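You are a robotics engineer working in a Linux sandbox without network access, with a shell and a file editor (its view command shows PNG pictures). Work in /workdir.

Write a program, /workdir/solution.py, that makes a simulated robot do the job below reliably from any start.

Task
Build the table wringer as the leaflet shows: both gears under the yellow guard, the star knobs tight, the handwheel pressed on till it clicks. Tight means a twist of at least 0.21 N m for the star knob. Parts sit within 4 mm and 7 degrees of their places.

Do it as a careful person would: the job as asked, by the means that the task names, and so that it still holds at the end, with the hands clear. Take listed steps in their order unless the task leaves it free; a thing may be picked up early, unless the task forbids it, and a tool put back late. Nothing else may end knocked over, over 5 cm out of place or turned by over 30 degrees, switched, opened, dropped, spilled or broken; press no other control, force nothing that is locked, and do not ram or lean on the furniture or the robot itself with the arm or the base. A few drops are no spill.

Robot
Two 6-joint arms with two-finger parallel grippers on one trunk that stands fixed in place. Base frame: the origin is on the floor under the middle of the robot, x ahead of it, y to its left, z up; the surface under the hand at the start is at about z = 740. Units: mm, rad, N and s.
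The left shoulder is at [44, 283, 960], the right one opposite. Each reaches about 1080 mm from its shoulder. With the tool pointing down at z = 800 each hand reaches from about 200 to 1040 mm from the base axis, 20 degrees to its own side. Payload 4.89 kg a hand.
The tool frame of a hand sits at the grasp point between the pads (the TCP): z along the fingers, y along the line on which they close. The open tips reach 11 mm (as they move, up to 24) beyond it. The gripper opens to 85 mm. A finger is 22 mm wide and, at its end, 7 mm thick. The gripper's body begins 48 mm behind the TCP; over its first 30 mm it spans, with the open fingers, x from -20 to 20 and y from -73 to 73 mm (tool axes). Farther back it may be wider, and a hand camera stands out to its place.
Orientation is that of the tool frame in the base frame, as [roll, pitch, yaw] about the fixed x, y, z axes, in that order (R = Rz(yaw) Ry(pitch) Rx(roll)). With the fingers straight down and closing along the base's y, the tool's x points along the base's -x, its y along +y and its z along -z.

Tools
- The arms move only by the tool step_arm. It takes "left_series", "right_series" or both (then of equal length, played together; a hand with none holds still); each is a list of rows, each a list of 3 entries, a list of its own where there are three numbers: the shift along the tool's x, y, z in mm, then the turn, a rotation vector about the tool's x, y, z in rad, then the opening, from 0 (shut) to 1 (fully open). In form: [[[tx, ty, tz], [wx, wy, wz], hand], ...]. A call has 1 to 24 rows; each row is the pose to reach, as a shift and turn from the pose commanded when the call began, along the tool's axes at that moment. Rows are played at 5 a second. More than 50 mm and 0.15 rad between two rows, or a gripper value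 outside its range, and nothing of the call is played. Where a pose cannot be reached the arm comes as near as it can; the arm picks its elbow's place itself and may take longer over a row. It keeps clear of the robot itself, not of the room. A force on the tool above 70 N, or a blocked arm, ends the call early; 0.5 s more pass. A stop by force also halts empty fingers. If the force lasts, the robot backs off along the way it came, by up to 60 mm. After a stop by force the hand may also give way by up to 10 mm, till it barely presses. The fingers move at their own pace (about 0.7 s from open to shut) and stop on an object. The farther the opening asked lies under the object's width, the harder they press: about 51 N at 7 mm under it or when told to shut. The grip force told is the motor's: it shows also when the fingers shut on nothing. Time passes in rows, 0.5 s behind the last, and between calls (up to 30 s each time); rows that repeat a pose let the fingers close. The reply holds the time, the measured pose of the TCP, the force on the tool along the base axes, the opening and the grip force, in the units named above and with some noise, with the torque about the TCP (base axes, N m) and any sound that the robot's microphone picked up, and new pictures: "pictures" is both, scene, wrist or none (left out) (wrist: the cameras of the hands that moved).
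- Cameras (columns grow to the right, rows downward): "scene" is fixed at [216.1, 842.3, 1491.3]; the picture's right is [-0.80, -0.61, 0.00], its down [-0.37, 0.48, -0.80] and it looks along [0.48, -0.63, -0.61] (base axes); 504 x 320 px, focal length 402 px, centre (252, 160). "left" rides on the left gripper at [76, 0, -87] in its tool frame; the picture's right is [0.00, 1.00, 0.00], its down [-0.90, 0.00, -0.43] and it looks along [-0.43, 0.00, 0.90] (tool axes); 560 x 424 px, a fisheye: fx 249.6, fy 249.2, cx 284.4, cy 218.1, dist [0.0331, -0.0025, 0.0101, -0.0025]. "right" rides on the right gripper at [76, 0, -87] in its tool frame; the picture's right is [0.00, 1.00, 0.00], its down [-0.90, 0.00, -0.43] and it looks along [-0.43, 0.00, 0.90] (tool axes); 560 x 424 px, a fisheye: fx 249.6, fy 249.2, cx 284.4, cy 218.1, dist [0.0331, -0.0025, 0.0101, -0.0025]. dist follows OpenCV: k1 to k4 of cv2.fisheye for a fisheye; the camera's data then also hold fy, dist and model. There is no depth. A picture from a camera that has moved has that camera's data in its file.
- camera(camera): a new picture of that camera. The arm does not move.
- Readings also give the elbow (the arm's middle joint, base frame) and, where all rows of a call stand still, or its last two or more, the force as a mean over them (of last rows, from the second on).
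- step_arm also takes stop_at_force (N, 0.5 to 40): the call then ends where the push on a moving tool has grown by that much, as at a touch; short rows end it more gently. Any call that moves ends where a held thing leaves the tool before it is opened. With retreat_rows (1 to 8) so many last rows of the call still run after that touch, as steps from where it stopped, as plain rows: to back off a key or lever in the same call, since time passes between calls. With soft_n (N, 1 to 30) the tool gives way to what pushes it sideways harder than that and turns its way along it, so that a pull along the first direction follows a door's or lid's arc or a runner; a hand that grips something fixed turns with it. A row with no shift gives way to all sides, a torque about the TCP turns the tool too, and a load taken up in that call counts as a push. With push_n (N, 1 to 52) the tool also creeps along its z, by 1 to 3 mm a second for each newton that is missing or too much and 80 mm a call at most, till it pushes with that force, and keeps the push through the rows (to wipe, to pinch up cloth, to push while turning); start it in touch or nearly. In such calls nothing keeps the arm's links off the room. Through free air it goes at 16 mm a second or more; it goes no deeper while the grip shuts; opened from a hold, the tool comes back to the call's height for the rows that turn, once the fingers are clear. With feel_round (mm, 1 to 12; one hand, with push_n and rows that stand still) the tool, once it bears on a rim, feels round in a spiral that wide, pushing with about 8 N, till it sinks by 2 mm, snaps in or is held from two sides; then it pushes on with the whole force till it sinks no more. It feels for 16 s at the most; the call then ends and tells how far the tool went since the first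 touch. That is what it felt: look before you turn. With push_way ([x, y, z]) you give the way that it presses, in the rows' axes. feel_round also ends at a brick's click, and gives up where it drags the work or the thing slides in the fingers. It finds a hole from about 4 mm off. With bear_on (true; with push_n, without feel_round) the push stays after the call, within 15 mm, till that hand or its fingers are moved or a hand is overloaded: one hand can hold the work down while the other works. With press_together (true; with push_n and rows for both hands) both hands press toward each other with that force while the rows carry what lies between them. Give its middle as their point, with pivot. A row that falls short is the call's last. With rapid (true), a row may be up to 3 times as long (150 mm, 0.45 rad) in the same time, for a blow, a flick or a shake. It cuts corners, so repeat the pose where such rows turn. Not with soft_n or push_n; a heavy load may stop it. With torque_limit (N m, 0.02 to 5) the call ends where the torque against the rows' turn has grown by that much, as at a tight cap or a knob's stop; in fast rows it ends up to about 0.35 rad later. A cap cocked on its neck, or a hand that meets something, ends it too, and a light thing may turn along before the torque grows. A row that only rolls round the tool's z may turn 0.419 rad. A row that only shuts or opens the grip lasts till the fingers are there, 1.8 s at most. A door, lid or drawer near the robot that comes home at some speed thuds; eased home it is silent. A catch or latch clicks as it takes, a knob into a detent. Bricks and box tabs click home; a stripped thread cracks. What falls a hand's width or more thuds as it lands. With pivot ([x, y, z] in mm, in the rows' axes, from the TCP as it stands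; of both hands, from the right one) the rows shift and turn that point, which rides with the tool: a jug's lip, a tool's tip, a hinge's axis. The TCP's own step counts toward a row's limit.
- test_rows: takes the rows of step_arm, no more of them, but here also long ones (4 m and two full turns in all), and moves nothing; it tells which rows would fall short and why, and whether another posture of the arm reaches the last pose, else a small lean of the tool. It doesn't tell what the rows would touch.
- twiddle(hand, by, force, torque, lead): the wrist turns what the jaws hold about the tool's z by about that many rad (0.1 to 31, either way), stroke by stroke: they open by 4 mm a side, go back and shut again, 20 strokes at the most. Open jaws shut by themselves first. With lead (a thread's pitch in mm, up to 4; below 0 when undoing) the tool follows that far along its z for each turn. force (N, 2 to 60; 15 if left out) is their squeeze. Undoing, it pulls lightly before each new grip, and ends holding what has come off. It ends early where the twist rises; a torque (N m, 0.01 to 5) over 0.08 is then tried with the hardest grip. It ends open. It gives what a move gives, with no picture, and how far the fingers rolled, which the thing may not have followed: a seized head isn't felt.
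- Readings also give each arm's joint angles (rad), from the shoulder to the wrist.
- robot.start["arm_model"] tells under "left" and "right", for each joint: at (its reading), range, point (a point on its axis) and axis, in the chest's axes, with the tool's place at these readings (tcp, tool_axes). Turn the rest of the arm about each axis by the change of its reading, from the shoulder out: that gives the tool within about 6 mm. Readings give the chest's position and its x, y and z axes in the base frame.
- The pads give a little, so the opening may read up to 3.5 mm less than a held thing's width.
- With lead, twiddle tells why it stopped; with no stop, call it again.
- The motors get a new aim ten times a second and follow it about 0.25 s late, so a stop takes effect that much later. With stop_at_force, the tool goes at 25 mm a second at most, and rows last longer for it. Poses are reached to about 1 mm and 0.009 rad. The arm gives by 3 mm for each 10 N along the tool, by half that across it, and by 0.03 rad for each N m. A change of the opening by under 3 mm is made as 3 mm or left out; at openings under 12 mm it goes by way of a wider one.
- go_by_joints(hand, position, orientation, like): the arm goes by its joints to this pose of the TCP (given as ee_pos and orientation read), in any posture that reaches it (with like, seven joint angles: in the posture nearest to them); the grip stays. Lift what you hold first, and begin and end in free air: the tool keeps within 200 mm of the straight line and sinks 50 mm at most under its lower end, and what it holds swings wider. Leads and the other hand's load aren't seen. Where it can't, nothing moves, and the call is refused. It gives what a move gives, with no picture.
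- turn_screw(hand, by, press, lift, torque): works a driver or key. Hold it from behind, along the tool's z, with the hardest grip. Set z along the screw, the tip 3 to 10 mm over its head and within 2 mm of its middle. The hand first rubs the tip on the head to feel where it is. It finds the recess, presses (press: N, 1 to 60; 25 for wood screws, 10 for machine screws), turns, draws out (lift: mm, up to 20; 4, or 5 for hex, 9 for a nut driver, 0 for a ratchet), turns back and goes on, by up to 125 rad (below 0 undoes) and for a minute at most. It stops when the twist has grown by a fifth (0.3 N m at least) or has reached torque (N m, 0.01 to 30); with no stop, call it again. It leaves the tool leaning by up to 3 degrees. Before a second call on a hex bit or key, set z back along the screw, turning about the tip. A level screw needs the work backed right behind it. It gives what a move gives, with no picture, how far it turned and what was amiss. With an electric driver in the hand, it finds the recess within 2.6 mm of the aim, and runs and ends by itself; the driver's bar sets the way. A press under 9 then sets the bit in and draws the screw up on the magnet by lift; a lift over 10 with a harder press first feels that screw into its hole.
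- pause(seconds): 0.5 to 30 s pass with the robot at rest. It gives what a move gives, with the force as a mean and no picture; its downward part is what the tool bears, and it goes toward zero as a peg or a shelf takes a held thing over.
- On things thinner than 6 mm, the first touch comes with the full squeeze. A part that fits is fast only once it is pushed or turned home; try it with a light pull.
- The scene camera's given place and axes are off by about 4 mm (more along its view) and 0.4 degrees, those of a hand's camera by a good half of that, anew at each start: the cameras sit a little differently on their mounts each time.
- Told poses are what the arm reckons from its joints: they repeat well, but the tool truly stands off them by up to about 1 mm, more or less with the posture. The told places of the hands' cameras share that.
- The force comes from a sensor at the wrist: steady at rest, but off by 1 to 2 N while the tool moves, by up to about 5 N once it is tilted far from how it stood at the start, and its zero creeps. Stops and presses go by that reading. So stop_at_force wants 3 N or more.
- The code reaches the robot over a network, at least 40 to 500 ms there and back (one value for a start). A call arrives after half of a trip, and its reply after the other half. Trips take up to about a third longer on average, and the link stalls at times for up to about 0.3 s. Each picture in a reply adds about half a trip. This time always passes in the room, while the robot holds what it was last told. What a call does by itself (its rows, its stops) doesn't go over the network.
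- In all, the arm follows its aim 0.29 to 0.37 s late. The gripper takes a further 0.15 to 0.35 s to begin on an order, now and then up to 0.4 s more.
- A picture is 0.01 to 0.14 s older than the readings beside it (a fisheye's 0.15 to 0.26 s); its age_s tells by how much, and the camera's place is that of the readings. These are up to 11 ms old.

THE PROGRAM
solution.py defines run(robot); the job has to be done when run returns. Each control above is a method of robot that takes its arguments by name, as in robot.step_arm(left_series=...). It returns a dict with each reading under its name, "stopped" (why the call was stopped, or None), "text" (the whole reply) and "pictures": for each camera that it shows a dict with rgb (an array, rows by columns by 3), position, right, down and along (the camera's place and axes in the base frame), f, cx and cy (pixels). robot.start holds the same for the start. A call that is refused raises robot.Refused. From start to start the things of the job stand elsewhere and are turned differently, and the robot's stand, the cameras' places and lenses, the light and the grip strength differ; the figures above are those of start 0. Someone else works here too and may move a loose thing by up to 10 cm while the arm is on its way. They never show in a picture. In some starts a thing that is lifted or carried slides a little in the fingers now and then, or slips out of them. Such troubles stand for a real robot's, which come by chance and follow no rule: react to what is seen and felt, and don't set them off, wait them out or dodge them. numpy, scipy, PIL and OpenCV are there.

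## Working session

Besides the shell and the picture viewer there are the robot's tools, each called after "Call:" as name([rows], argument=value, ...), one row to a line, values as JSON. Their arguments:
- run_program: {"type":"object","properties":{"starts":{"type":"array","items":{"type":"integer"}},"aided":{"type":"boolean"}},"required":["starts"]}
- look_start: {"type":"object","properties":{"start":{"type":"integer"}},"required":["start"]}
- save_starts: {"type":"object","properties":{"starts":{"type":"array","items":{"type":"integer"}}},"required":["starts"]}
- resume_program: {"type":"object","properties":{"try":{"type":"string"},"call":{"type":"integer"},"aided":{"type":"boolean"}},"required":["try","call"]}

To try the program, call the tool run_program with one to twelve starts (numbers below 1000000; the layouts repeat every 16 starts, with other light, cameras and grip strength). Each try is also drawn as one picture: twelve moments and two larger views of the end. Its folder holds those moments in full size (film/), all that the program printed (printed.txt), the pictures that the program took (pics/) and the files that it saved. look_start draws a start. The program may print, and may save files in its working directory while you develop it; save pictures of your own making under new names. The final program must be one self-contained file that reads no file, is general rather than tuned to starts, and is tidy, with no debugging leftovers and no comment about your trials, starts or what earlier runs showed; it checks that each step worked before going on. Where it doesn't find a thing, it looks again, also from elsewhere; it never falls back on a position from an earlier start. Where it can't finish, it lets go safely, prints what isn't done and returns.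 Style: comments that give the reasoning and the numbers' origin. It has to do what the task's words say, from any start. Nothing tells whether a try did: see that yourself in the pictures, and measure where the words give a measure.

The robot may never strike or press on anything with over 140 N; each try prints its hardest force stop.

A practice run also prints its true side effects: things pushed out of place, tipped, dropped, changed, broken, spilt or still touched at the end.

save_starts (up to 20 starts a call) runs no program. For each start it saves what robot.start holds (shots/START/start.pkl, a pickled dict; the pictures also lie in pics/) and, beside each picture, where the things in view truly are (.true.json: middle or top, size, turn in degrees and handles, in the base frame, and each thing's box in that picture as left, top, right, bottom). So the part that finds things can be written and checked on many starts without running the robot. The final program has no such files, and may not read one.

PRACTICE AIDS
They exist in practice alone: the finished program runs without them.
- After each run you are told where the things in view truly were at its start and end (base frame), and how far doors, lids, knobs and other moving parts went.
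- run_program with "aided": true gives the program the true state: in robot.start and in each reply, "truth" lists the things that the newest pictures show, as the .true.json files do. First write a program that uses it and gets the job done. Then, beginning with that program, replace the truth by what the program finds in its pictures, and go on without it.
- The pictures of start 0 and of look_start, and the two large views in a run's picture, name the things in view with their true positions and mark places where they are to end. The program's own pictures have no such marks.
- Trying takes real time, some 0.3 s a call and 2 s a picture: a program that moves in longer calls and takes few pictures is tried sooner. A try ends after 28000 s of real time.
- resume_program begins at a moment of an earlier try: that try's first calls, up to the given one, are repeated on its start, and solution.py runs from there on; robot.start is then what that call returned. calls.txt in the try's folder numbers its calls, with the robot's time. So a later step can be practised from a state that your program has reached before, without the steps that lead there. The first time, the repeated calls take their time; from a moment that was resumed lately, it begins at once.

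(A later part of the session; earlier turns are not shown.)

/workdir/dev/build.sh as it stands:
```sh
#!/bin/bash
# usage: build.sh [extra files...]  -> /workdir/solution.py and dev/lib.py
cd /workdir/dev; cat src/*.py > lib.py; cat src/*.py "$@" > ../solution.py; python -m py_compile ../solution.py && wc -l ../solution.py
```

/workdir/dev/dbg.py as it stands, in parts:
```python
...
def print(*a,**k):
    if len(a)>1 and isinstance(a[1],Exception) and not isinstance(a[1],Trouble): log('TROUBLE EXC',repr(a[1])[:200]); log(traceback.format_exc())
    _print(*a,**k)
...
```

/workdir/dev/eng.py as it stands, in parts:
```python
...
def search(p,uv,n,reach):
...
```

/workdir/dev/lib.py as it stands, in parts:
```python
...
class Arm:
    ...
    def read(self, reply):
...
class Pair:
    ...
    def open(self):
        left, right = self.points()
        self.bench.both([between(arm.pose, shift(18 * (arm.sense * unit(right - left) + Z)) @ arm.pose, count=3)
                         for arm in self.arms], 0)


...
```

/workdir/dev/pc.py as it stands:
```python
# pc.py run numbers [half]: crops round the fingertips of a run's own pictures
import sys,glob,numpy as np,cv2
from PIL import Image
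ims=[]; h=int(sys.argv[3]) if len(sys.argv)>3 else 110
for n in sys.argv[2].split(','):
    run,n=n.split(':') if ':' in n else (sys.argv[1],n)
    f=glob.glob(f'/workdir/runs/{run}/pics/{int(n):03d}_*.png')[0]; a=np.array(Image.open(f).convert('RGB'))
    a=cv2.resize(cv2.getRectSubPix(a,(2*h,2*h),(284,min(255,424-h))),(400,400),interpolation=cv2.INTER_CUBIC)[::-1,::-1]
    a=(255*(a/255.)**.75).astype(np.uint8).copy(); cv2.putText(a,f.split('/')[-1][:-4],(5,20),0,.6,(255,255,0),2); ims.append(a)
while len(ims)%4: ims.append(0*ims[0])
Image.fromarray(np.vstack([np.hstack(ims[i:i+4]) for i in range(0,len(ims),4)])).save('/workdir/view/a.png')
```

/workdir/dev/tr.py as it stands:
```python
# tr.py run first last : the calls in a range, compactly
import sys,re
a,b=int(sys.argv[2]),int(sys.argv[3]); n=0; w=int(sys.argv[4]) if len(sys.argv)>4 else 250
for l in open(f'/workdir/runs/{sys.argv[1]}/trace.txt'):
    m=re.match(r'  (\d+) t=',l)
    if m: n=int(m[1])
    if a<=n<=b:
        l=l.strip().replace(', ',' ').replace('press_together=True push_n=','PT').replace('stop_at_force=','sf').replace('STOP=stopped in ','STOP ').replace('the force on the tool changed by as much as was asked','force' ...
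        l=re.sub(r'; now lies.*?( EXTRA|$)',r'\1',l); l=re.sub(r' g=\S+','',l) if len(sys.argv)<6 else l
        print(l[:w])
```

```bash
cd /workdir/dev; cat > x5.py <<'E'
def run(robot):
    print(robot.start['text'][:900])
    for side in ('left','right'):
        o=robot.camera(camera=side)
        print([(t['name'],t['centre'],t['yaw'],t['tilt']) for t in o['truth'] if t['name'] in('cream roller','wringer frame')])
E
./build.sh dbg.py x5.py; grep JOB ../runs/051_start127/trace.txt; python tr.py 051_start127 125 150 220
```

```text
2808 ../solution.py
JOB 0 finding the parts call 0 t 0 cpu 0
JOB 1 placing the frame call 41 t 95.8 cpu 32
JOB 2 bronze block call 41 t 95.8 cpu 37
JOB 3 bronze block call 83 t 217.6 cpu 54
JOB 4 drip pan call 111 t 281.4 cpu 65
JOB 5 cream roller call 129 t 322.3 cpu 69
125 t=314.7 slide_in<enter l1 p=[848.0 0.8 863.9] f=[0.2 0.8 -1.9] o=56.2 m=[-0.11 0.02 -0.04]
126 t=319.1 slide_in<enter l9 sf10 p=[847.7 0.9 778.4] f=[-0.7 1.7 1.5] o=56.2 m=[-0.37 0.03 0.0]
SLIDE drip pan True [0.0 0.1 -1.2 0.1 -0.2 -0.5]
127 t=320.6 grip<let_go l1 p=[847.6 1.1 777.4] f=[0.8 0.7 -0.5] o=67.9
128 t=322.3 let_go<insert l4 p=[847.4 13.0 842.2] f=[1.3 0.8 0.2] o=67.9
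SITS drip pan True
TRUTH drip pan [-0.1   0.56 -0.07] tilt 0
JOB 5 cream roller call 129 t 322.3 cpu 69
MOVE cream roller left cost 0.1 from [721.6 0.3 765.5 -0.0 -0.0 -90.0] to [847.4 -2.1 805.1 23.4 -23.7 -88.6] leans 15 15 skew 0
130 t=327.9 travel<grasp l20 p=[769.8 1.3 839.9] f=[0.2 1.6 -1.2] o=47.2
131 t=330.1 travel<grasp l7 p=[742.3 0.1 841.7] f=[1.5 1.0 -0.4] o=47.2
FIT grasp cream roller [132] 0.81 d=[0.5 -0.2 0.1 0.0 0.0 -0.1]
133 t=331.9 grasp<grasp l2 p=[730.9 -0.1 804.1] f=[1.6 0.8 0.0] o=47.2
134 t=333.9 grasp<grasp l2 sf10 p=[726.1 -0.4 778.8] f=[0.3 0.9 -0.1] o=47.2
135 t=336.2 grip<grasp l1 p=[726.0 -0.2 779.4] f=[-0.9 1.5 2.3] o=35.5
136 t=337.7 take<fetch l3 p=[725.5 -0.7 818.6] f=[0.6 0.6 -5.8] o=35.5
137 t=340.6 travel<bring_over l9 p=[843.5 -1.5 955.2] f=[0.6 0.9 -4.7] o=35.5
FIT sight_load cream roller [138] 0.81 d=[0.9 0.1 0.5 -0.0 -0.1 0.0]
FIT measure frame [138] 0.76 d=[-0.2 0.2 0.0 0.0 -0.0 0.1]
139 t=342.8 slide_in<enter l1 p=[843.7 -0.5 953.1] f=[0.5 0.7 -4.7] o=35.5 m=[-0.12 0.07 -0.03]
140 t=343.9 slide_in<enter l1 p=[844.4 -1.4 947.2] f=[1.0 0.9 -4.8] o=35.5 m=[-0.15 0.18 -0.04]
141 t=345.2 thread_roller<slide_in l2 p=[843.5 -0.9 912.5] f=[0.2 0.5 -5.8] o=35.5 m=[-0.09 0.02 -0.04]
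142 t=346.5 thread_roller<slide_in l2 p=[844.1 -0.7 906.0] f=[0.7 0.6 -0.4] o=35.5 m=[0.24 0.04 -0.04]
143 t=347.8 thread_roller<slide_in l1 p=[844.5 -1.4 910.0] f=[0.8 1.0 -5.4] o=35.5 m=[-0.15 0.1 -0.06]
144 t=349.1 thread_roller<slide_in l2 p=[844.1 -1.8 904.5] f=[0.2 0.8 -4.3] o=35.5 m=[-0.15 0.05 -0.04]
145 t=353.5 slide_in<enter l9 sf10 p=[843.6 -1.8 821.0] f=[-1.3 0.8 3.1] o=35.5 m=[-0.13 0.04 0.01]
SLIDE cream roller True [0.9 0.9 2.3 0.2 -0.0 0.0]
146 t=357.8 insert<attempt l17 p=[843.6 -1.6 821.0] f=[-1.3 1.6 5.0] o=35.5
147 t=360.2 grip<let_go l1 p=[843.6 -1.6 821.0] f=[0.8 0.5 -1.1] o=48.0
148 t=361.9 let_go<insert l4 p=[826.7 -1.4 878.7] f=[0.5 0.4 -1.4] o=48.0
SITS cream roller True
TRUTH cream roller [-0.33 -0.6  -1.03] tilt 90
150 t=366.7 travel<park l17 p=[520.0 499.6 1040.4] f=[0.8 0.5 -0.7] o=48.0
```

Call:
resume_program(try="050_start127", call=116, aided=true)

```text
start 127: the program ran to its end; ended at 280 s after 2 calls; force stops 0; side effects: tw lower is still touched; picture: runs/052_start127/film.png
truly, at the start (base frame, mm): wringer frame middle [848.0, 13.0, 827.0], turned -91.0 degrees; drip pan middle [862.0, 337.0, 748.0], turned -4.0 degrees; bronze bearing block middle [670.0, 187.0, 750.0], turned 116.0 degrees; black pressure block middle [664.0, -191.0, 754.0], turned 68.0 degrees; red spring middle [886.0, 199.0, 750.0], turned 64.0 degrees; bronze bearing block middle [993.0, 1.0, 750.0], turned 99.0 degrees; black pressure block middle [655.0, -298.0, 754.0], turned 90.0 degrees; red spring middle [767.0, 240.0, 750.0], turned 3.0 degrees; cream roller middle [721.0, -2.0, 766.0], turned 0.0 degrees; blue roller middle [657.0, 11.0, 766.0], turned 0.0 degrees; feed board middle [908.0, -341.0, 756.0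], turned -21.0 degrees; feed board middle [876.0, -425.0, 756.0], turned -21.0 degrees; yellow gear guard middle [1008.0, 185.0, 784.0], turned 160.0 degrees; top bar middle [943.0, 421.0, 746.0], turned 2.0 degrees; star knob middle [775.0, 427.0, 749.0], turned -10.0 degrees; star knob middle [670.0, 361.0, 749.0], turned 161.0 degrees
truly, at the end (base frame, mm): wringer frame middle [848.0, 13.0, 827.0], turned -91.0 degrees; drip pan middle [848.0, -2.0, 762.0], turned 89.0 degrees; bronze bearing block middle [849.0, 112.0, 786.0], turned -91.0 degrees; black pressure block middle [664.0, -191.0, 754.0], turned 68.0 degrees; red spring middle [886.0, 199.0, 750.0], turned 64.0 degrees; bronze bearing block middle [846.0, -117.0, 786.0], turned 89.0 degrees; black pressure block middle [655.0, -298.0, 754.0], turned 90.0 degrees; red spring middle [767.0, 240.0, 750.0], turned 3.0 degrees; cream roller middle [848.0, -3.0, 891.0], turned 1.0 degrees; blue roller middle [657.0, 11.0, 766.0], turned 0.0 degrees; feed board middle [908.0, -341.0, 756.0], turned -21.0 degrees; feed board middle [876.0, -425.0, 756.0], turned -21.0 degrees; yellow gear guard middle [1008.0, 185.0, 784.0], turned 160.0 degrees; top bar middle [943.0, 421.0, 746.0], turned 2.0 degrees; star knob middle [775.0, 427.0, 749.0], turned -10.0 degrees; star knob middle [670.0, 361.0, 749.0], turned 161.0 degrees
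t: 278.8
left_ee_pos: [843.8, 0.3, 905.7]
left_orientation: [2.882, -0.012, 1.556]
left_contact_force: [0.2, -0.2, -2.6]
left_moment: [0.17, 0.16, 0.09]
left_opening: 35.5
left_gripper_force: 46.0
left_joint angles: [0.368, 0.953, 0.0, 0.85, 2.044, 1.67, -1.232]
left_elbow: [381.0, 289.0, 1206.0]
right_ee_pos: [519.5, -499.2, 1039.9]
right_orientation: [-3.141, -0.003, -3.14]
right_contact_force: [-0.3, 0.4, 0.2]
right_moment: [-0.06, -0.04, 0.01]
right_opening: 36.3
right_gripper_force: 0.1
right_joint angles: [-0.463, -0.073, 0.0, 1.906, 1.831, 1.573, -0.464]
right_elbow: [34.9, -400.1, 1384.0]
left joints allow a turn about the tool's z of: [1.745, -4.189]
chest position: [-0.1, 0.1, 959.9]
chest axes: [[1.0, 0.0, 0.0], [0.0, 1.0, 0.0], [0.0, 0.0, 1.0]]
[('wringer frame', [848.0, 13.0, 827.0], -91.0, 0), ('cream roller', [848.0, -3.0, 891.0], 1.0, 91)]
[('wringer frame', [848.0, 13.0, 827.0], -91.0, 0), ('cream roller', [848.0, -3.0, 891.0], 1.0, 91)]
```

```bash
cd /workdir/dev; cat > t.py <<'E'
import glob,re,numpy as np
rows=[]
for f in sorted(glob.glob('/workdir/runs/*/trace.txt')):
    L=open(f).read().split('\n'); seq=[]
    for i,l in enumerate(L):
        if 'thread_roller<' in l:
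            g=lambda k:np.array(eval(re.search(k+r'=(\[.*?\])',l)[1]))
            try: seq.append((g(' p'),g(' f'),g(' m')))
            except Exception: pass
        elif seq and 'SLIDE' in l:
            s=' '.join(f"{(b[2]-a[2])[0]:+.2f}/{(b[1]-a[1])[2]:+.1f}/{(a[0]-b[0])[2]:.1f}" for a,b in zip(seq[::2],seq[1::2]))
            print(f.split('/')[3],l.split()[1],l.split()[3],s); seq=[]
E
python t.py
```

```text
037_start61 cream True +0.06/+0.5/7.7
037_start61 blue True +0.07/-0.4/9.3
040_start64 cream True -0.42/+6.2/6.4 +0.06/+1.0/5.7
040_start64 blue True -0.02/-0.1/10.5
040_start65 cream True -0.53/+7.5/6.6 -0.45/+4.2/1.9 +0.29/+3.2/3.2
040_start67 cream True -0.02/+0.2/9.5
040_start67 blue True -0.07/+0.2/9.7
040_start68 cream True +0.54/+5.9/6.3 +0.00/-0.3/6.1
040_start68 blue True -0.02/-0.3/8.6
040_start69 cream True +0.21/+1.7/8.0
040_start69 blue True -0.01/-0.2/9.7
040_start70 cream True +0.43/+4.5/5.5 +0.01/+1.3/6.4
040_start70 blue True -0.30/+2.9/7.6
041_start80 cream True +0.38/+3.6/7.8 +0.03/-0.1/7.5
041_start80 blue True +0.45/+4.0/7.8 +0.10/+2.5/6.0
041_start81 cream True +0.08/-0.1/9.4
041_start81 blue True -0.25/+2.9/7.0
041_start82 cream True -0.12/+1.0/9.3
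041_start82 blue True -0.36/+3.1/9.4 +0.16/+1.2/6.6
041_start83 cream True +0.57/+4.6/6.4 -0.01/+1.0/6.2
041_start83 blue True -0.14/+1.4/7.4
041_start84 cream True +0.03/+0.7/9.8
041_start84 blue True -0.06/+0.5/10.7
041_start85 cream True +0.26/+3.9/6.5
041_start85 blue True +0.40/+3.1/7.1 +0.02/+1.0/7.0
041_start86 cream True +0.51/+5.5/5.4 -0.17/+2.1/6.2
041_start86 blue True -0.10/+0.7/8.2
041_start87 cream True -0.28/+3.4/7.8
041_start87 blue True +0.05/-0.2/8.4
041_start88 cream True +0.66/+5.6/6.8 -0.03/+1.1/8.0
041_start88 blue True +0.03/+0.6/8.5
041_start89 cream True +0.64/+6.9/7.5 +0.50/+5.5/3.2 +0.00/+0.7/4.8
041_start89 blue True -0.09/-0.2/10.3
041_start90 cream True +0.53/+5.6/6.9 +0.08/+0.1/6.7
041_start90 blue True -0.02/+0.4/7.6
041_start91 cream True +0.10/+0.5/8.1
041_start91 blue True +0.56/+4.6/7.5 -0.15/-0.4/3.9
042_start100 cream True +0.55/+4.9/6.7 +0.02/+1.1/5.7
042_start100 blue True -0.05/-0.1/8.1
042_start101 cream True +0.48/+4.7/6.8 +0.00/+0.8/6.6
042_start101 blue True +0.67/+7.7/6.5 +0.53/+4.7/2.9 +0.01/+0.2/4.8
042_start102 cream True +0.85/+6.5/6.5 -0.19/-3.1/5.9
042_start102 blue True +0.05/+0.7/10.2
042_start103 cream True -0.64/+6.2/7.2 -0.03/-0.1/6.1
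042_start103 blue True +0.42/+4.3/6.1 +0.03/+0.7/6.3
042_start92 cream True +0.37/+5.1/6.9 -0.07/+1.3/6.2
042_start92 blue True +0.05/+0.9/8.4
042_start93 cream True +0.12/-0.6/9.5
042_start93 blue True -0.07/+3.1/8.2
042_start94 cream True +0.33/+4.8/7.5 +0.07/+0.4/5.7
042_start94 blue True -0.07/+0.2/9.4
042_start95 cream True +0.33/+3.0/7.8 +0.02/+0.1/6.7
042_start95 blue True -0.02/-0.1/8.5
042_start96 cream True +0.37/+4.4/7.5 -0.10/+0.3/6.4
042_start96 blue True +0.06/-0.3/9.4
042_start97 cream True -0.09/-0.1/9.4
042_start97 blue True +0.07/+0.7/9.4
042_start98 cream True -0.47/+5.1/7.1 +0.09/+0.0/4.5
042_start98 blue True -0.10/+0.2/8.5
042_start99 cream True +0.67/+7.1/7.1 -0.29/-2.3/5.2
042_start99 blue True -0.39/+3.2/8.0 -0.11/-0.1/5.9
044_start100 cream True -0.05/+0.0/9.6
044_start65 cream True +0.18/+2.0/9.5
044_start69 cream True +0.33/+3.6/6.6 +0.01/+1.0/5.8
044_start81 cream True +0.00/+0.8/9.1
044_start91 cream True +0.32/+3.3/6.7 +0.01/+0.6/4.7
044_start92 cream True +0.35/+5.3/6.5 +0.13/+1.8/4.9
045_start69 cream True +0.03/+0.5/9.0
049_start110 cream True +0.26/+3.0/5.9
049_start110 blue True +0.49/+3.4/8.3 +0.03/+1.2/7.1
051_start127 cream True +0.33/+5.4/6.5 +0.00/+1.1/5.5
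```

```bash
cd /workdir/runs; for r in 050_start119 050_start121 050_start118; do echo == $r; cat $r/printed.txt | tr '\n' ';'; echo; awk '{printf "%s%s ", $1, substr($4,1,1)=="c"?"c":""; if (substr($4,1,1)!="c") printf "(%.0f) ", $2-p; p=$2}' $r/calls.txt | cut -c1-1500; echo; done; ls 050_start119/pics | head -150 | grep png | tr '\n' ' '
```

```text
== 050_start119
Done: finding the parts;Done: placing the frame;Trouble: the bronze block does not go in;Done: bronze block;Done: bronze block;Done: drip pan;Done: cream roller;Done: blue roller;Done: black block;Done: black block;Done: spring;Done: spring;Done: guard;Done: top bar;Done: star knob;Done: star knob;Done: far feed board;Done: near feed board;Done: handwheel;Done: pressing the handwheel on;
1 (2) 2 (3) 3c 4 (3) 5c 6 (3) 7 (4) 8c 9 (3) 10c 11 (8) 12 (3) 13c 14 (3) 15c 16 (3) 17c 18 (3) 19c 20 (3) 21c 22 (3) 23c 24 (5) 25 (5) 26 (1) 27c 28 (4) 29c 30 (3) 31c 32 (3) 33c 34 (3) 35c 36 (3) 37c 38 (17) 39c 40 (5) 41c 42 (21) 43 (4) 44 (4) 45c 46c 47 (4) 48 (2) 49 (2) 50 (2) 51 (2) 52c 53c 54 (5) 55 (3) 56c 57 (1) 58 (2) 59 (2) 60 (1) 61 (5) 62c 63 (2) 64 (1) 65 (3) 66 (18) 67 (1) 68 (18) 69 (2) 70 (1) 71 (1) 72c 73 (2) 74 (1) 75 (3) 76 (12) 77 (2) 78 (1) 79 (1) 80c 81 (2) 82 (1) 83 (3) 84 (13) 85 (2) 86 (1) 87 (7) 88 (1) 89 (2) 90 (1) 91 (2) 92 (3) 93 (4) 94c 95 (3) 96c 97 (4) 98 (3) 99c 100 (3) 101c 102 (8) 103 (3) 104c 105 (2) 106c 107 (3) 108 (5) 109c 110 (14) 111 (3) 112c 113 (2) 114 (2) 115 (2) 116 (2) 117 (5) 118c 119 (2) 120 (1) 121 (3) 122 (13) 123 (2) 124 (2) 125c 126 (7) 127 (1) 128c 129 (2) 130 (2) 131 (2) 132 (1) 133 (4) 134c 135 (2) 136 (1) 137 (4) 138 (2) 139 (2) 140c 141 (4) 142c 143 (2) 144 (2) 145 (2) 146 (1) 147 (7) 148c 149 (3) 150 (1) 151 (4) 152 (1) 153 (1) 154 (4) 155 (2) 156 (2) 157c 158 (5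) 159 (4) 160c 161 (2) 162 (2) 163 (2) 164 (2) 165 (6) 166 (3) 167c 168 (2) 169 (1) 170 (1) 171 (1) 172 (1) 173 (1) 174 (4) 175 (4) 176 (3) 177 (2) 178c 179 (5) 180 (3) 181c 182 (2) 183 (2) 184 (2) 185 (2) 186 (6) 187 (2) 188c 189 (2) 190 (1) 191 (1) 192 (1) 193 (1) 194 (1) 195 (3) 196 (2) 197 (2) 198c 199 (5) 200 (2) 201c 202 (2) 203 (2) 204 (2) 205 (2) 206 (4) 207c 208 (2) 209 (1) 210 (4) 211 (2) 212 (2) 213 (2) 214c 215 (4) 216 (5) 217 (2) 218c 219 (2) 220 

== 050_start121
Done: finding the parts;Done: placing the frame;Done: bronze block;Trouble: the bronze block does not go in;Done: bronze block;Trouble: the drip pan slipped out of the hand;Done: drip pan;Done: cream roller;Done: blue roller;Done: black block;Done: black block;Done: spring;Done: spring;Done: guard;Done: top bar;Done: star knob;Done: star knob;Done: far feed board;Done: near feed board;Done: handwheel;Done: pressing the handwheel on;
1 (2) 2 (2) 3c 4 (3) 5c 6 (3) 7 (3) 8c 9 (3) 10c 11 (10) 12 (3) 13c 14 (3) 15c 16 (3) 17c 18 (3) 19c 20 (3) 21c 22 (3) 23c 24 (4) 25 (4) 26c 27 (3) 28c 29 (3) 30c 31 (3) 32c 33 (3) 34c 35 (16) 36 (5) 37c 38 (5) 39 (4) 40c 41 (23) 42c 43 (1) 44 (2) 45 (1) 46 (1) 47 (3) 48c 49 (2) 50 (2) 51 (2) 52 (2) 53 (3) 54 (4) 55 (3) 56c 57c 58 (4) 59 (2) 60 (2) 61 (2) 62 (1) 63c 64c 65 (4) 66 (4) 67c 68 (1) 69 (2) 70 (2) 71 (1) 72 (4) 73c 74 (2) 75 (1) 76 (6) 77 (1) 78 (2) 79c 80 (8) 81c 82 (1) 83 (2) 84 (1) 85 (1) 86 (4) 87c 88 (2) 89 (2) 90 (1) 91 (2) 92 (3) 93 (5) 94 (1) 95c 96 (1) 97 (2) 98 (1) 99 (1) 100 (4) 101c 102 (2) 103 (1) 104 (3) 105 (7) 106 (1) 107 (13) 108 (2) 109 (1) 110 (1) 111c 112 (2) 113 (1) 114 (3) 115 (17) 116 (2) 117 (1) 118 (1) 119c 120 (2) 121 (1) 122 (3) 123 (5) 124 (2) 125 (1) 126 (5) 127 (1) 128 (2) 129 (1) 130 (2) 131 (5) 132 (1) 133 (2) 134c 135 (3) 136c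 137 (3) 138 (2) 139c 140 (3) 141c 142 (6) 143 (3) 144c 145 (2) 146c 147 (2) 148 (5) 149c 150 (12) 151c 152 (2) 153 (2) 154 (1) 155 (1) 156 (4) 157c 158 (2) 159 (1) 160 (6) 161 (1) 162 (2) 163c 164 (4) 165 (3) 166c 167 (1) 168 (2) 169 (1) 170 (1) 171 (4) 172 (2) 173 (1) 174 (1) 175 (3) 176 (2) 177c 178 (3) 179c 180 (3) 181 (3) 182c 183 (3) 184c 185 (8) 186 (3) 187c 188 (2) 189c 190 (3) 191c 192 (16) 193c 194 (1) 195 (2) 196 (2) 197 (1) 198 (8) 199c 200 (2) 201 (1) 202 (3) 203 (1) 204 (1) 205 (4) 206 (1) 207 (2) 208c 209 (5) 210 (2) 211c 212 (1) 213 (2) 214 (1) 215 (1) 216 (3) 217c 218 (2) 219 (1) 220 (1) 221 (1

== 050_start118
Done: finding the parts;Done: placing the frame;Done: bronze block;Done: bronze block;Done: drip pan;Done: cream roller;Done: blue roller;Done: black block;Trouble: the fingers missed the black block;Done: black block;Done: spring;Done: spring;Done: guard;Done: top bar;Done: star knob;Done: star knob;Done: far feed board;Trouble: the feed board does not go over its pins;Done: near feed board;Done: handwheel;Done: pressing the handwheel on;
1 (2) 2 (2) 3c 4 (3) 5c 6 (3) 7 (3) 8c 9 (3) 10c 11 (8) 12 (3) 13c 14 (3) 15c 16 (3) 17c 18 (3) 19c 20 (3) 21c 22 (3) 23c 24 (5) 25 (5) 26 (2) 27c 28 (3) 29c 30 (3) 31c 32 (3) 33c 34 (3) 35c 36 (3) 37c 38 (16) 39c 40 (3) 41c 42 (9) 43c 44 (3) 45c 46 (18) 47 (4) 48 (4) 49c 50c 51 (4) 52 (2) 53 (3) 54 (2) 55 (2) 56c 57c 58 (8) 59 (3) 60c 61 (2) 62 (2) 63 (2) 64 (1) 65 (3) 66c 67 (2) 68 (1) 69 (2) 70 (6) 71 (2) 72 (2) 73c 74 (3) 75c 76 (5) 77 (2) 78c 79 (2) 80c 81 (1) 82 (2) 83 (2) 84 (1) 85 (6) 86c 87 (2) 88 (1) 89 (4) 90 (1) 91 (2) 92c 93 (5) 94c 95 (1) 96 (2) 97 (2) 98 (1) 99 (7) 100c 101 (3) 102 (1) 103 (3) 104 (1) 105 (1) 106 (4) 107 (2) 108 (2) 109c 110 (5) 111 (3) 112c 113 (2) 114 (2) 115 (2) 116 (1) 117 (2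) 118c 119 (2) 120 (1) 121 (1) 122 (1) 123 (1) 124 (1) 125 (1) 126 (1) 127 (4) 128 (4) 129 (2) 130 (2) 131c 132 (2) 133c 134 (2) 135 (2) 136 (2) 137 (1) 138 (3) 139c 140 (2) 141 (1) 142 (1) 143 (1) 144 (3) 145 (2) 146 (2) 147c 148 (4) 149 (2) 150c 151 (2) 152 (2) 153 (2) 154 (1) 155 (6) 156 (2) 157c 158 (2) 159 (1) 160 (3) 161 (1) 162 (1) 163 (2) 164c 165 (5) 166c 167 (1) 168 (2) 169 (1) 170 (1) 171 (2) 172 (2) 173 (2) 174c 175 (3) 176c 177 (4) 178 (3) 179c 180 (3) 181c 182 (6) 183c 184 (3) 185c 186 (2) 187 (5) 188 (2) 189c 190 (11) 191 (1) 192 (3) 193c 194 (2) 195 (2) 196 (2) 197 (1) 198 (4) 199c 200 (2) 201 (1) 202 (3) 203 (1) 204 (1) 205 (2) 206c 207 (5) 208 (3) 209c 210 (1) 211 (2) 212 (2) 213 (1) 214 (2) 215c 216 (2) 217 (1) 218 (3) 219 (1) 220 (2) 221c 222 (2) 223

000_left.png 000_right.png 000_scene.png 004_left.png 006_left.png 010_right.png 013_right.png 017_right.png 020_right.png 022_right.png 025_right.png 027_right.png 030_right.png 035_left.png 037_left.png 040_left.png 042_left.png 045_left.png 047_left.png 050_left.png 052_left.png 058_left.png 059_right.png 066_left.png 067_right.png 071_left.png 078_left.png 091_left.png 100_left.png 116_left.png 118_left.png 122_right.png 124_right.png 128_left.png 130_left.png 133_right.png 137_left.png 143_left.png 152_left.png 155_left.png 162_left.png 168_left.png 170_left.png 177_left.png 187_left.png 190_left.png 198_left.png 210_left.png 213_left.png 221_left.png 231_left.png 234_right.png 241_right.png 248_right.png 253_left.png 260_left.png 267_left.png 271_right.png 277_right.png 283_right.png 287_left.png 293_left.png 299_left.png 301_left.png 308_left.png 315_right.png 321_right.png 328_right.png 331_left.png 337_left.png 343_left.png 346_left.png 353_left.png 405_left.png 411_left.png 
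```

```bash
cd /workdir/dev; cat src/40_view.py; grep -n "def judge" -A32 src/65_search.py; cat vw.py
```

```text
# ---------------------------------------------------------------- pictures

# Ranges of hue (degrees), saturation and brightness, as the parts look beside the grey table.
COLOURS = {"green": ((75, 180), (0.15, 1), (0, 1.3)),
           "blue": ((195, 230), (0.4, 1), (0.2, 3)),
           "red": ((-20, 18), (0.4, 1), (0.1, 3)),
           "bronze": ((20, 55), (0.45, 1), (0.2, 3)),
           "yellow": ((39, 60), (0.55, 1), (0.45, 3)),
           "wood": ((20, 45), (0.33, 0.72), (0.55, 3)),
           "cream": ((20, 100), (0.045, 0.25), (0.95, 3)),
           "black": ((-60, 300), (0, 1), (0, 0.65))}


class View:
    """One picture of a hand's fisheye camera, with what is needed to measure in it."""

    def __init__(self, picture, arm):
        self.arm, self.rgb = arm, np.asarray(picture["rgb"])
        self.told = np.eye(4)
        u, _, v = np.linalg.svd(np.array([picture[k] for k in ("right", "down", "along")]).T)
        self.told[:3, :3], self.told[:3, 3] = u @ v, picture["position"]
        self.tool, self.opening = arm.pose, arm.opening
        self.focal = np.array([picture["f"], picture["fy"]])
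        self.centre = np.array([picture["cx"], picture["cy"]])
        self.bend = np.r_[np.array(picture["dist"])[::-1], 1]
        self.smooth = cv2.GaussianBlur(self.rgb.astype(np.float32), (0, 0), 0.7)

    @property
    def pose(self):
        return self.told @ self.arm.mount

    @property
    def eye(self):
        return self.pose[:3, 3]

    def pixels(self, points):
        seen = carry(inv(self.pose), points)
        off = norm(seen[..., :2]) + 1e-9
        angle = np.minimum(np.arctan2(off, seen[..., 2]), 1.5)  # the lens ends well before
        bent = angle * np.polyval(self.bend, angle ** 2)
        return self.centre + self.focal * seen[..., :2] * (bent / off)[..., None]

    def clear(self):
        """Mask of the pixels that show the room: inside the lens circle and off the fingers."""
        mask = np.zeros(self.rgb.shape[:2], np.uint8)
        cv2.circle(mask, tuple(self.centre.astype(int).tolist()), int(self.focal[0] * 1.1), 1, -1)
        mask[:4] = mask[-4:] = mask[:, :4] = mask[:, -4:] = 0
        palm = ((0, -60), (0, -90), 14, 20)
        for (a, b, radius, width), s in itertools.product(
                finger_links(self.opening) + [palm, ((15, -62), (30, -90), 13, 20)], BOTH):
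            ends = np.linspace(a, b, 4)
            for pair in zip(ends, ends[1:]):
                corners = np.array([(i * width, s * (y + j * radius), z + k * radius)
                                    for y, z in pair for i in BOTH for j in BOTH for k in BOTH])
                hull = cv2.convexHull(self.pixels(carry(self.tool, corners)).astype(np.int32))
                cv2.fillConvexPoly(mask, hull, 0)
        return cv2.erode(mask, np.ones((5, 5), np.uint8)).astype(np.float32)

    def shows(self, points):
        return sample(self.clear, self.pixels(points)) > 0.99

    def tones(self):
        """Hue, saturation and brightness of each pixel, taking the table round it as white."""
        def terms(pixels):  # lamps and lens shade the table smoothly
            u, v = np.moveaxis((pixels - self.centre) / self.focal, -1, 0)
            return np.stack([np.ones_like(u), u, v, u * u, u * v, v * v], -1)
        ground = ground_grid(TABLE, 15.0)[5:-7, 7:-7].reshape(-1, 3)
        pixels = self.pixels(ground[self.shows(ground)])
        logs = np.log(sample(self.smooth, pixels) + 1)
        tints = logs - logs.mean(1, keepdims=True)
        miss = norm(tints - np.median(tints, 0))
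        grey = miss <= max(0.05, np.median(miss))  # most of what lies there is bare table
        pixels, logs = pixels[grey], logs[grey]
        white = np.median(logs, 0)
        for share in (70, 80, 80):
            miss = norm(logs - white)
            bare = miss <= np.percentile(miss, share)
            factors = np.linalg.lstsq(terms(pixels[bare]), logs[bare], rcond=None)[0]
            white = terms(pixels) @ factors
        everywhere = np.indices(self.rgb.shape[1::-1]).T
        white = np.exp(np.clip(terms(everywhere) @ factors, white.min(0), white.max(0)))
        tones = cv2.cvtColor((self.smooth / white).astype(np.float32), cv2.COLOR_RGB2HSV)
        tones[..., 0] = (tones[..., 0] + 60) % 360 - 60  # so that red is one range
        return tones

    def coloured(self, colour):
        """Mask of the pixels of a colour.  Steel mirrors the table; its rims show as thin lines."""
        if colour == "steel":
            bright, patch = np.log(self.tones[..., 2] + 0.05), np.ones((5, 5), np.uint8)
            lines = (cv2.morphologyEx(bright, cv2.MORPH_CLOSE, patch)
                     - cv2.morphologyEx(bright, cv2.MORPH_OPEN, patch))
            return (cv2.blur(lines, (3, 3)) > 0.07) & (self.tones[..., 1] < 0.25)
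        low, high = np.array(COLOURS[colour]).T
        mask = np.all((self.tones >= low) & (self.tones <= high), 2)
        if colour == "black":  # shaded green or wood is as dark, but tinted; the glints on black are bluish
            hue, saturation, bright = np.moveaxis(self.tones, 2, 0)
            mask &= (bright * (1 + 4 * saturation) < high[2]) | ((hue > 200) & (bright * saturation < 0.09))
        return mask

    def covered(self, things, margin=2, colour=None):
        """Mask of the pixels that things take up, or their solids of one colour, with a margin."""
        mask = np.zeros(self.rgb.shape[:2], np.uint8)
        for thing in things:
            for prism in thing.shape.solids:
                if colour not in (None, prism.colour or thing.colour):
                    continue
                corners = carry(thing.pose, prism.corners)
                # The lens bends long edges, so points along them go into the hull too.
                points = [np.linspace(corners, np.roll(corners, k, 0), 5) for k in (1, len(corners) // 2)]
                hull = cv2.convexHull(self.pixels(np.reshape(points, (-1, 3))).round().astype(np.int32))
                cv2.fillConvexPoly(mask, hull, 1)
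        return cv2.dilate(mask, np.ones((2 * margin + 1,) * 2, np.uint8)) > 0

    def outlined(self, things, margin, screens):
        """Mask of the pixels within a margin of the things' visible edges."""
        mask = np.zeros(self.rgb.shape[:2], np.uint8)
        for thing in things:
            edges = thing.shape.points[visible_edges(thing.shape, thing.pose, self, screens)]
            mask[tuple(self.pixels(carry(thing.pose, edges)).round().astype(int).T[::-1])] = 1
        return cv2.dilate(mask, np.ones((2 * margin + 1,) * 2, np.uint8)) > 0

    def edges_near(self, pixels, normals, reach):
        """Offset along each normal of the likeliest edge within reach, and its contrast."""
        steps = np.arange(-reach - 1, reach + 1.01, 0.5)
        lines = pixels[:, None] + steps[None, :, None] * normals[:, None]
        aside = (normals[:, ::-1] * [1, -1])[:, None]
        colours = sum(sample(self.smooth, lines + k * aside, cv2.INTER_CUBIC) for k in (-1, 0, 1))
        change = (colours[:, 2:] - colours[:, :-2]) / 3
        grey = change.mean(2, keepdims=True)
        # A change of hue counts more than one of brightness, which shadows make too.
        contrast = np.sqrt(grey[..., 0] ** 2 + 3 * np.sum((change - grey) ** 2, 2))
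        before, at, after = contrast[:, :-2], contrast[:, 1:-1], contrast[:, 2:]
        steps = steps[2:-2]
        merit = (np.sqrt(np.minimum(at, 40)) * np.exp(-0.85 * (steps / reach) ** 2)
                 * ((at >= after) & (at > before)))
        best = np.arange(len(pixels)), merit.argmax(1)
        before, at, after = before[best], at[best], after[best]
        fine = np.clip((before - after) / np.minimum(before - 2 * at + after, -1e-6), -1, 1)
        return steps[best[1]] + fine / 4, at * (merit[best] > 0)


def ground_grid(height, step):
    """Points on a level plane over the part of the table that the arms can reach."""
    x, y = np.meshgrid(np.arange(570, 1160, step), np.arange(-705, 705, step), indexing="ij")
    return np.dstack([x, y, np.full(x.shape, height)])


def sample(image, pixels, how=cv2.INTER_LINEAR):
    """The image's values at an array of pixel places; zero outside it."""
    if not pixels.size:
        return np.zeros(pixels.shape[:-1] + image.shape[2:], np.float32)
    places = pixels.reshape(len(pixels), -1, 2).astype(np.float32)
    return cv2.remap(image, places, None, how).reshape(pixels.shape[:-1] + image.shape[2:])


def visible_edges(shape, pose, view, screens):
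    """Indices of a shape's edge points that a view shows; screens are things that may hide them."""
    seen = shape.outline(carry(inv(pose), view.eye))
    points = carry(pose, shape.points[seen])
    keep = view.shows(points) & (points[:, 2] > TABLE + 0.5)  # shadows blur a foot's edge
    for thing in screens:
        back = inv(thing.pose)
        keep[keep] = ~thing.shape.hides(carry(back, points[keep]), carry(back, view.eye))
    return seen[keep]


def edge_offsets(shape, pose, view, seen, reach):
    """For edge points: place, pixels to the picture's edge, weight, and pixels per mm of shift."""
    points = carry(pose, shape.points[seen])
    pixels = view.pixels(points)
    slopes = (view.pixels(points[:, None] + 0.1 * np.eye(3)) - pixels[:, None]) / 0.1
    along = np.einsum("ni,nij->nj", shape.along[seen] @ pose[:3, :3].T, slopes)
    length = norm(along) + 1e-9
    normals = along[:, ::-1] * [1, -1] / length[:, None]
    offsets, contrast = view.edges_near(pixels, normals, reach)
    # Faint edges count less, and so do points that crowd into the same pixel.
    share = np.minimum(1, length)
    return (points, offsets, share, np.clip((contrast - 2) / 15, 0, 1),
            np.einsum("nij,nj->ni", slopes, normals))


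def fit(shape, pose, views, doubt, reaches=(6, 4, 2.5, 1.5), screens=(), axes=None, mount=False):
    """Moves a shape till its edges lie on those of the pictures.

    `doubt` is how far off the pose may be: three shifts and three turns, along and about
    `axes` (else the base's axes through the shape).  With `mount`, the place of the
    camera on the hand is fitted too.  Gives the pose and the share of edges found.
    """
    if axes is None:
        axes = shift(carry(pose, shape.middle))
    mount_doubt = [2.5] * 3 + [0.005] * 3  # from the robot's description
    scale = np.r_[doubt, mount_doubt] if mount else np.array(doubt, float)
    moved, found = np.zeros(len(scale)), 0.0
    if mount:
        moved[6:] = twist(views[0].arm.mount) / scale[6:]
    start = inv(axes) @ pose
    for number, reach in enumerate(reaches):
        if number % 2 == 0:
            seen = [visible_edges(shape, pose, view, screens) for view in views]
        rows = []
        for view, indices in zip(views, seen):
            if len(indices) < 5:
                continue
            points, offsets, share, weight, pull = edge_offsets(shape, pose, view, indices, reach)
            columns = []
            for frame, sign in [(axes, 1), (view.pose, -1)][:1 + mount]:
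                local = sign * pull @ frame[:3, :3]
                columns += [local, np.cross(carry(inv(frame), points), local)]
            rows.append(np.column_stack([offsets, share, weight] + columns))
        if not rows:
            return pose, 0.0
        rows = np.vstack(rows)
        offsets, share, weight, slopes = rows[:, 0], rows[:, 1], rows[:, 2], rows[:, 3:] * scale
        step = np.zeros(len(scale))
        for _ in range(8):  # least squares, with less and less say for edges that do not fit
            miss = offsets - slopes @ step
            weighted = slopes.T * (0.5 * share * weight / (1 + (4 * miss / reach) ** 2))
            step = np.linalg.solve(weighted @ slopes + np.eye(len(scale)),
                                   weighted @ offsets - moved)
        moved += step
        pose = axes @ untwist(moved[:6] * scale[:6]) @ start
        if mount:
            views[0].arm.mount = untwist(moved[6:] * scale[6:])
        found = np.average(np.sqrt(weight) * (np.abs(miss) < 1), weights=share + 1e-9)
    return pose, found

108:def judge(kind, views, known):
109-    """A function that rates the result of a fit from 0 to 1, by edges and by colour alike.
110-
111-    The colour counts as far as there is more of it just inside the outline than just outside.
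112-    """
113-    if kind.colour == "steel":
114-        return lambda result: result[1]
115-    masks = []
116-    for view, colour in itertools.product(views, kind.colours):
117-        own = unexplained(colour, view, known) > 0
118-        masks.append((view, colour, own, (view.clear > 0) & (own | ~view.coloured(colour))))
119-
120-    def merit(result):
121-        part, inside, outside = Part(kind, result[0]), [[0]], [[0]]
122-        bands = {view: view.outlined([part], 4, known) for view in views}
123-        for view, colour, own, telling in masks:
124-            band = bands[view] & telling
125-            inside.append(own[band & view.covered([part], 0, colour)])
126-            outside.append(own[band & view.covered([part], 5, colour) & ~view.covered([part], 0)])
127-        return (result[1] + np.concatenate(inside).mean() - np.concatenate(outside).mean()) / 2
128-
129-    return merit
130-
131-
132-def tangent_planes(kind, cloud, view, known):
133-    """Planes (outward normal, offset) through the eye that touch a part's patch of colour."""
134-    middle, half = cloud.mean(0), norm(kind.shape.size) * 0.75
135-    screen = shift(middle) @ tilt(Z, unit(middle - view.eye))  # square to the line of sight
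136-    places = np.mgrid[-half:half, -half:half, :1].reshape(3, *[int(np.ceil(2 * half))] * 2).transpose(1, 2, 0)
137-    patch = sample(unexplained(kind.colour, view, known), view.pixels(carry(screen, places))) > 0.5
138-    labels = ndimage.label(ndimage.binary_dilation(patch, iterations=int(half / 20)))[0] * patch
139-    votes = np.bincount(labels.ravel(), np.exp(-(3 * norm(places) / half) ** 2).ravel())[1:]
140-    if not len(votes):
# offline access to logged views of a run:  V=views('012_start13'); draw(V[i],[(shape,pose)])
import sys,pickle,glob,json; sys.path.insert(0,'/workdir')
from solution import *
from PIL import Image
class FakeArm: pass
def views(run):
    L=pickle.load(open(f'/workdir/runs/{run}/views.pkl','rb'))
    fs=[f for f in sorted(glob.glob(f'/workdir/runs/{run}/pics/*.png'),key=lambda f:int(f.split('/')[-1].split('_')[0])) if 'scene' not in f][-len(L):]
    out=[]
    for l,f in zip(L,fs):
        j=json.load(open(f[:-3]+'json')); j['rgb']=np.array(Image.open(f).convert('RGB'))
        a=FakeArm(); a.pose=l['tool']; a.opening=l['opening']; a.mount=l['mount']; a.side=l['side']
        v=View(j,a); v.log=l; v.call=l['call']; v.file=f; out.append(v)
    return out
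def draw(v,items=(),z=2,rot=True,g=.8):
    a=cv2.resize((255*(v.rgb/255.)**g).astype(np.uint8),None,fx=z,fy=z,interpolation=cv2.INTER_CUBIC)
    for sh,P in items:
        s=sh.outline(carry(inv(P),v.eye)); px=(v.pixels(carry(P,sh.points[s]))+.5)*z-.5
        for p in px.round().astype(int):
            if 0<=p[0]<a.shape[1] and 0<=p[1]<a.shape[0]: a[p[1],p[0]]=(255,0,255)
    return a[::-1,::-1] if rot else a
def grid(ims,n):
    h=max(i.shape[0] for i in ims); w=max(i.shape[1] for i in ims)
    W=np.zeros((h*((len(ims)+n-1)//n),w*n,3),np.uint8)
    for k,i in enumerate(ims): W[h*(k//n):h*(k//n)+i.shape[0],w*(k%n):w*(k%n)+i.shape[1]]=i if i.ndim==3 else i[...,None]
    return W
def save(a,n='a'): Image.fromarray(np.ascontiguousarray(a)).save(f'/workdir/view/{n}.png')
if __name__=='__main__':
    V=views(sys.argv[1]); cs=[int(c) for c in sys.argv[2].split(',')] if len(sys.argv)>2 else [v.call for v in V]
    print([v.call for v in V]); z=float(sys.argv[3]) if len(sys.argv)>3 else 1
    ims=[]
    for v in V:
        if v.call in cs:
            a=draw(v,[(KINDS[n].shape,P) for n,P in v.log['things']] if len(sys.argv)>4 else [],z).copy(); cv2.putText(a,str(v.call),(5,20),0,.7,(255,255,0),2); ims.append(a)
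    save(grid(ims,int(3.4/z)))
```

```bash
cd /workdir/dev; ls ../runs/050_start121/pics | grep png | sed -n 28,50p | tr '\n' ' '; python pc.py 050_start119 71,78,91,100,143,152,050_start121:117,050_start121:124 70 2>&1 | tail -1
```

```text
091_left.png 098_left.png 101_left.png 107_left.png 117_right.png 123_right.png 136_right.png 145_right.png 162_left.png 164_left.png 167_right.png 169_right.png 173_left.png 175_left.png 178_right.png 181_right.png 187_right.png 194_right.png 197_left.png 209_left.png 211_left.png 214_right.png 216_right.png IndexError: list index out of range
```

```bash
cd /workdir/dev; python pc.py 050_start119 78,91,100,152,050_start121:123,050_start121:136,050_start121:145,050_start121:194 70 2>&1 | tail -1
```

```text
(no output)
```

View /workdir/view/a.png

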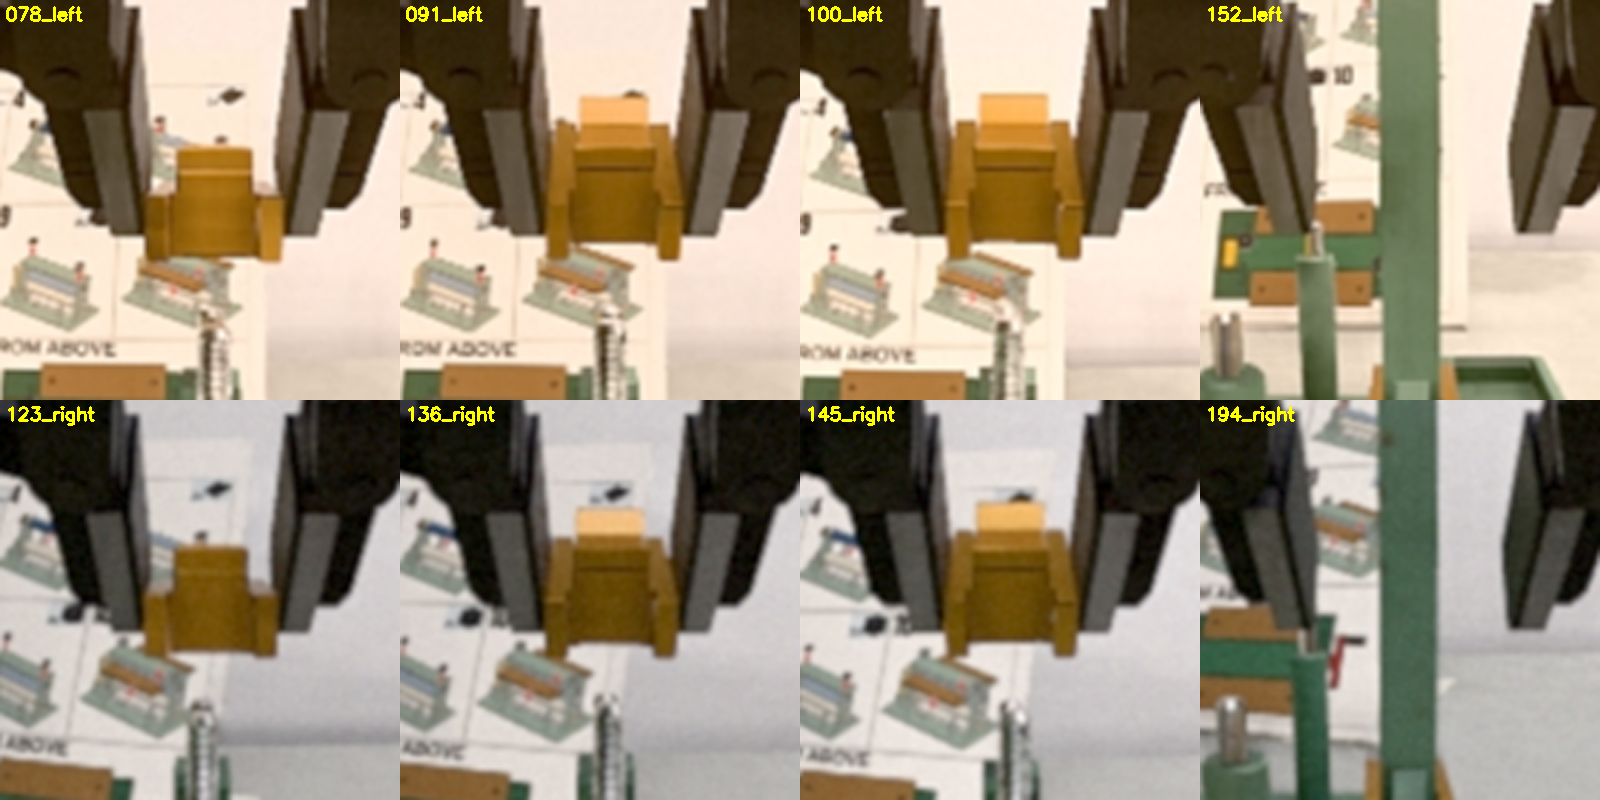

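```bash
cd /workdir/dev; cat > x5.py <<'E'
def run(robot):
    s=robot.start
    for side in ('left','right'):
        if s[side+'_gripper_force']<10: continue
        print(side,s[side+'_ee_pos'],s[side+'_orientation'],s[side+'_contact_force'],s[side+'_moment'],s.get('stopped'))
        o=robot.camera(camera=side)
        print([t for t in o['truth'] if t['name'] in('bronze bearing block','wringer frame')])
E
./build.sh dbg.py x5.py; sed -n 95,175p src/20_shapes.py
```

```text
2810 ../solution.py

    def hides(self, points, eye):
        """Which of the sight lines from the eye to the points pass through a solid."""
        hidden = np.zeros(len(points), bool)
        for prism in self.solids:
            inner = prism.offsets - 0.15  # so that a solid does not hide its own surface
            a, b = points @ prism.normals.T - inner, prism.normals @ eye - inner
            cut = a / np.where(a == b, 1e-9, a - b)
            enters = np.where((a > 0) & (b <= 0), cut, 0).max(1)
            leaves = np.where((a <= 0) & (b > 0), cut, 1).min(1)
            hidden |= ~np.any((a > 0) & (b > 0), 1) & (enters < leaves)
        return hidden

    def outline(self, eye):
        """Indices of the edge points seen from the eye: creases and the rims of round faces."""
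        sight = eye - self.points
        a, b = np.sum(sight * self.first, 1) > 0, np.sum(sight * self.second, 1) > 0
        seen = np.flatnonzero(np.where(self.crease, a | b, a != b))
        return seen[~self.hides(self.points[seen], eye)]

    def balls(self):
        """Balls (x, y, z, radius) that together cover the shape's bounding box."""
        counts = np.ceil(self.size / 20).astype(int)
        cell = self.size / counts
        middles = self.low + (np.array(list(np.ndindex(*counts))) + 0.5) * cell
        return np.c_[middles, np.full(len(middles), norm(cell) / 2)]


# The sizes below were measured on the parts by fitting such models to close pictures.
# The frame's origin is on the table midway between the posts; +x is the handwheel's end.
BOTH = (-1, 1)
POST_X, POST_WIDTH, POST_TOP = 115.0, 13.6, 150.0
STUD_Y, STUD_TOP = 21.4, 175.0
LEG_X, LEG_Y, LEG_TOP = 80.0, 63.0, 74.0
BASE_TOP, SILL = 14.0, 36.0


def frame_shape():
    prisms = [box((-164.5, 134.5), span(79.3), (0, BASE_TOP)),
              box((-157.5, -154.1), span(31.3), (BASE_TOP, 45.4))]  # the pocket's end wall
    for s in BOTH:
        x = s * POST_X
        prisms += [box(span(POST_WIDTH / 2, x), span(13.2), (BASE_TOP, SILL)),
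                   box((-154.1, -122.3), span(1.7, s * 29.6), (BASE_TOP, 45.4))]
        for t in BOTH:
            threaded = s != t
            prisms += [box(span(POST_WIDTH / 2, x), span(7.8, t * 21), (BASE_TOP, POST_TOP - 0.5)),
                       rod(3, (POST_TOP - 0.5, STUD_TOP if threaded else 165.5), (x, t * STUD_Y)),
                       rod(6.4, (BASE_TOP, LEG_TOP), (s * LEG_X, t * LEG_Y)),
                       rod(2.45, (LEG_TOP, 85), (s * LEG_X, t * LEG_Y))]
            slope = np.linspace((t * 54.7, BASE_TOP), (t * 28.9, 58.8), 4)  # a gusset, in three layers
            prisms += [Prism([low, high, (t * 28.7, high[1]), (t * 28.7, low[1])], *span(3.9, x), "x")
                       for low, high in zip(slope, slope[1:])]
    return Shape(prisms)


def bronze_shape():
    prisms = [box(span(8), span(12.3), (0, 12)), box(span(7), span(12.3), (12, 16))]
    for s in BOTH:
        prisms += [box(span(2, s * 10), span(17.7), (0, 12)),
                   Prism([(s * 12.3, 16), (s * 6, 16), (s * 12.3, 20)], *span(7), "x")]
    return Shape(prisms, 1.0)


def black_shape():
    prisms = [box(span(8), span(12.4), (6, 19)), rod(3.9, (19, 28.5))]
    for s in BOTH:
        prisms += [box(span(2, s * 10), span(17.7), (8, 19)),
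                   Prism([(s * 12.4, 6), (s * 6, 6), (s * 12.4, 0)], *span(7), "x")]
    return Shape(prisms, 1.0)


def spring_shape():
    """The round wire takes the corners off its outline; an unseen core gives the true length."""
    return Shape([rod(0.5, (0, 19.6)).unseen(), rod(8.2, (0.8, 18.8))]
                 + [rod(4.4, (0.8, 18.8), role=end) for end in ("low", "high")], 1.0)


def knob_shape():
    """Six lobes over a boss.  A core and three bars, each from lobe to lobe, fill the outline."""
```

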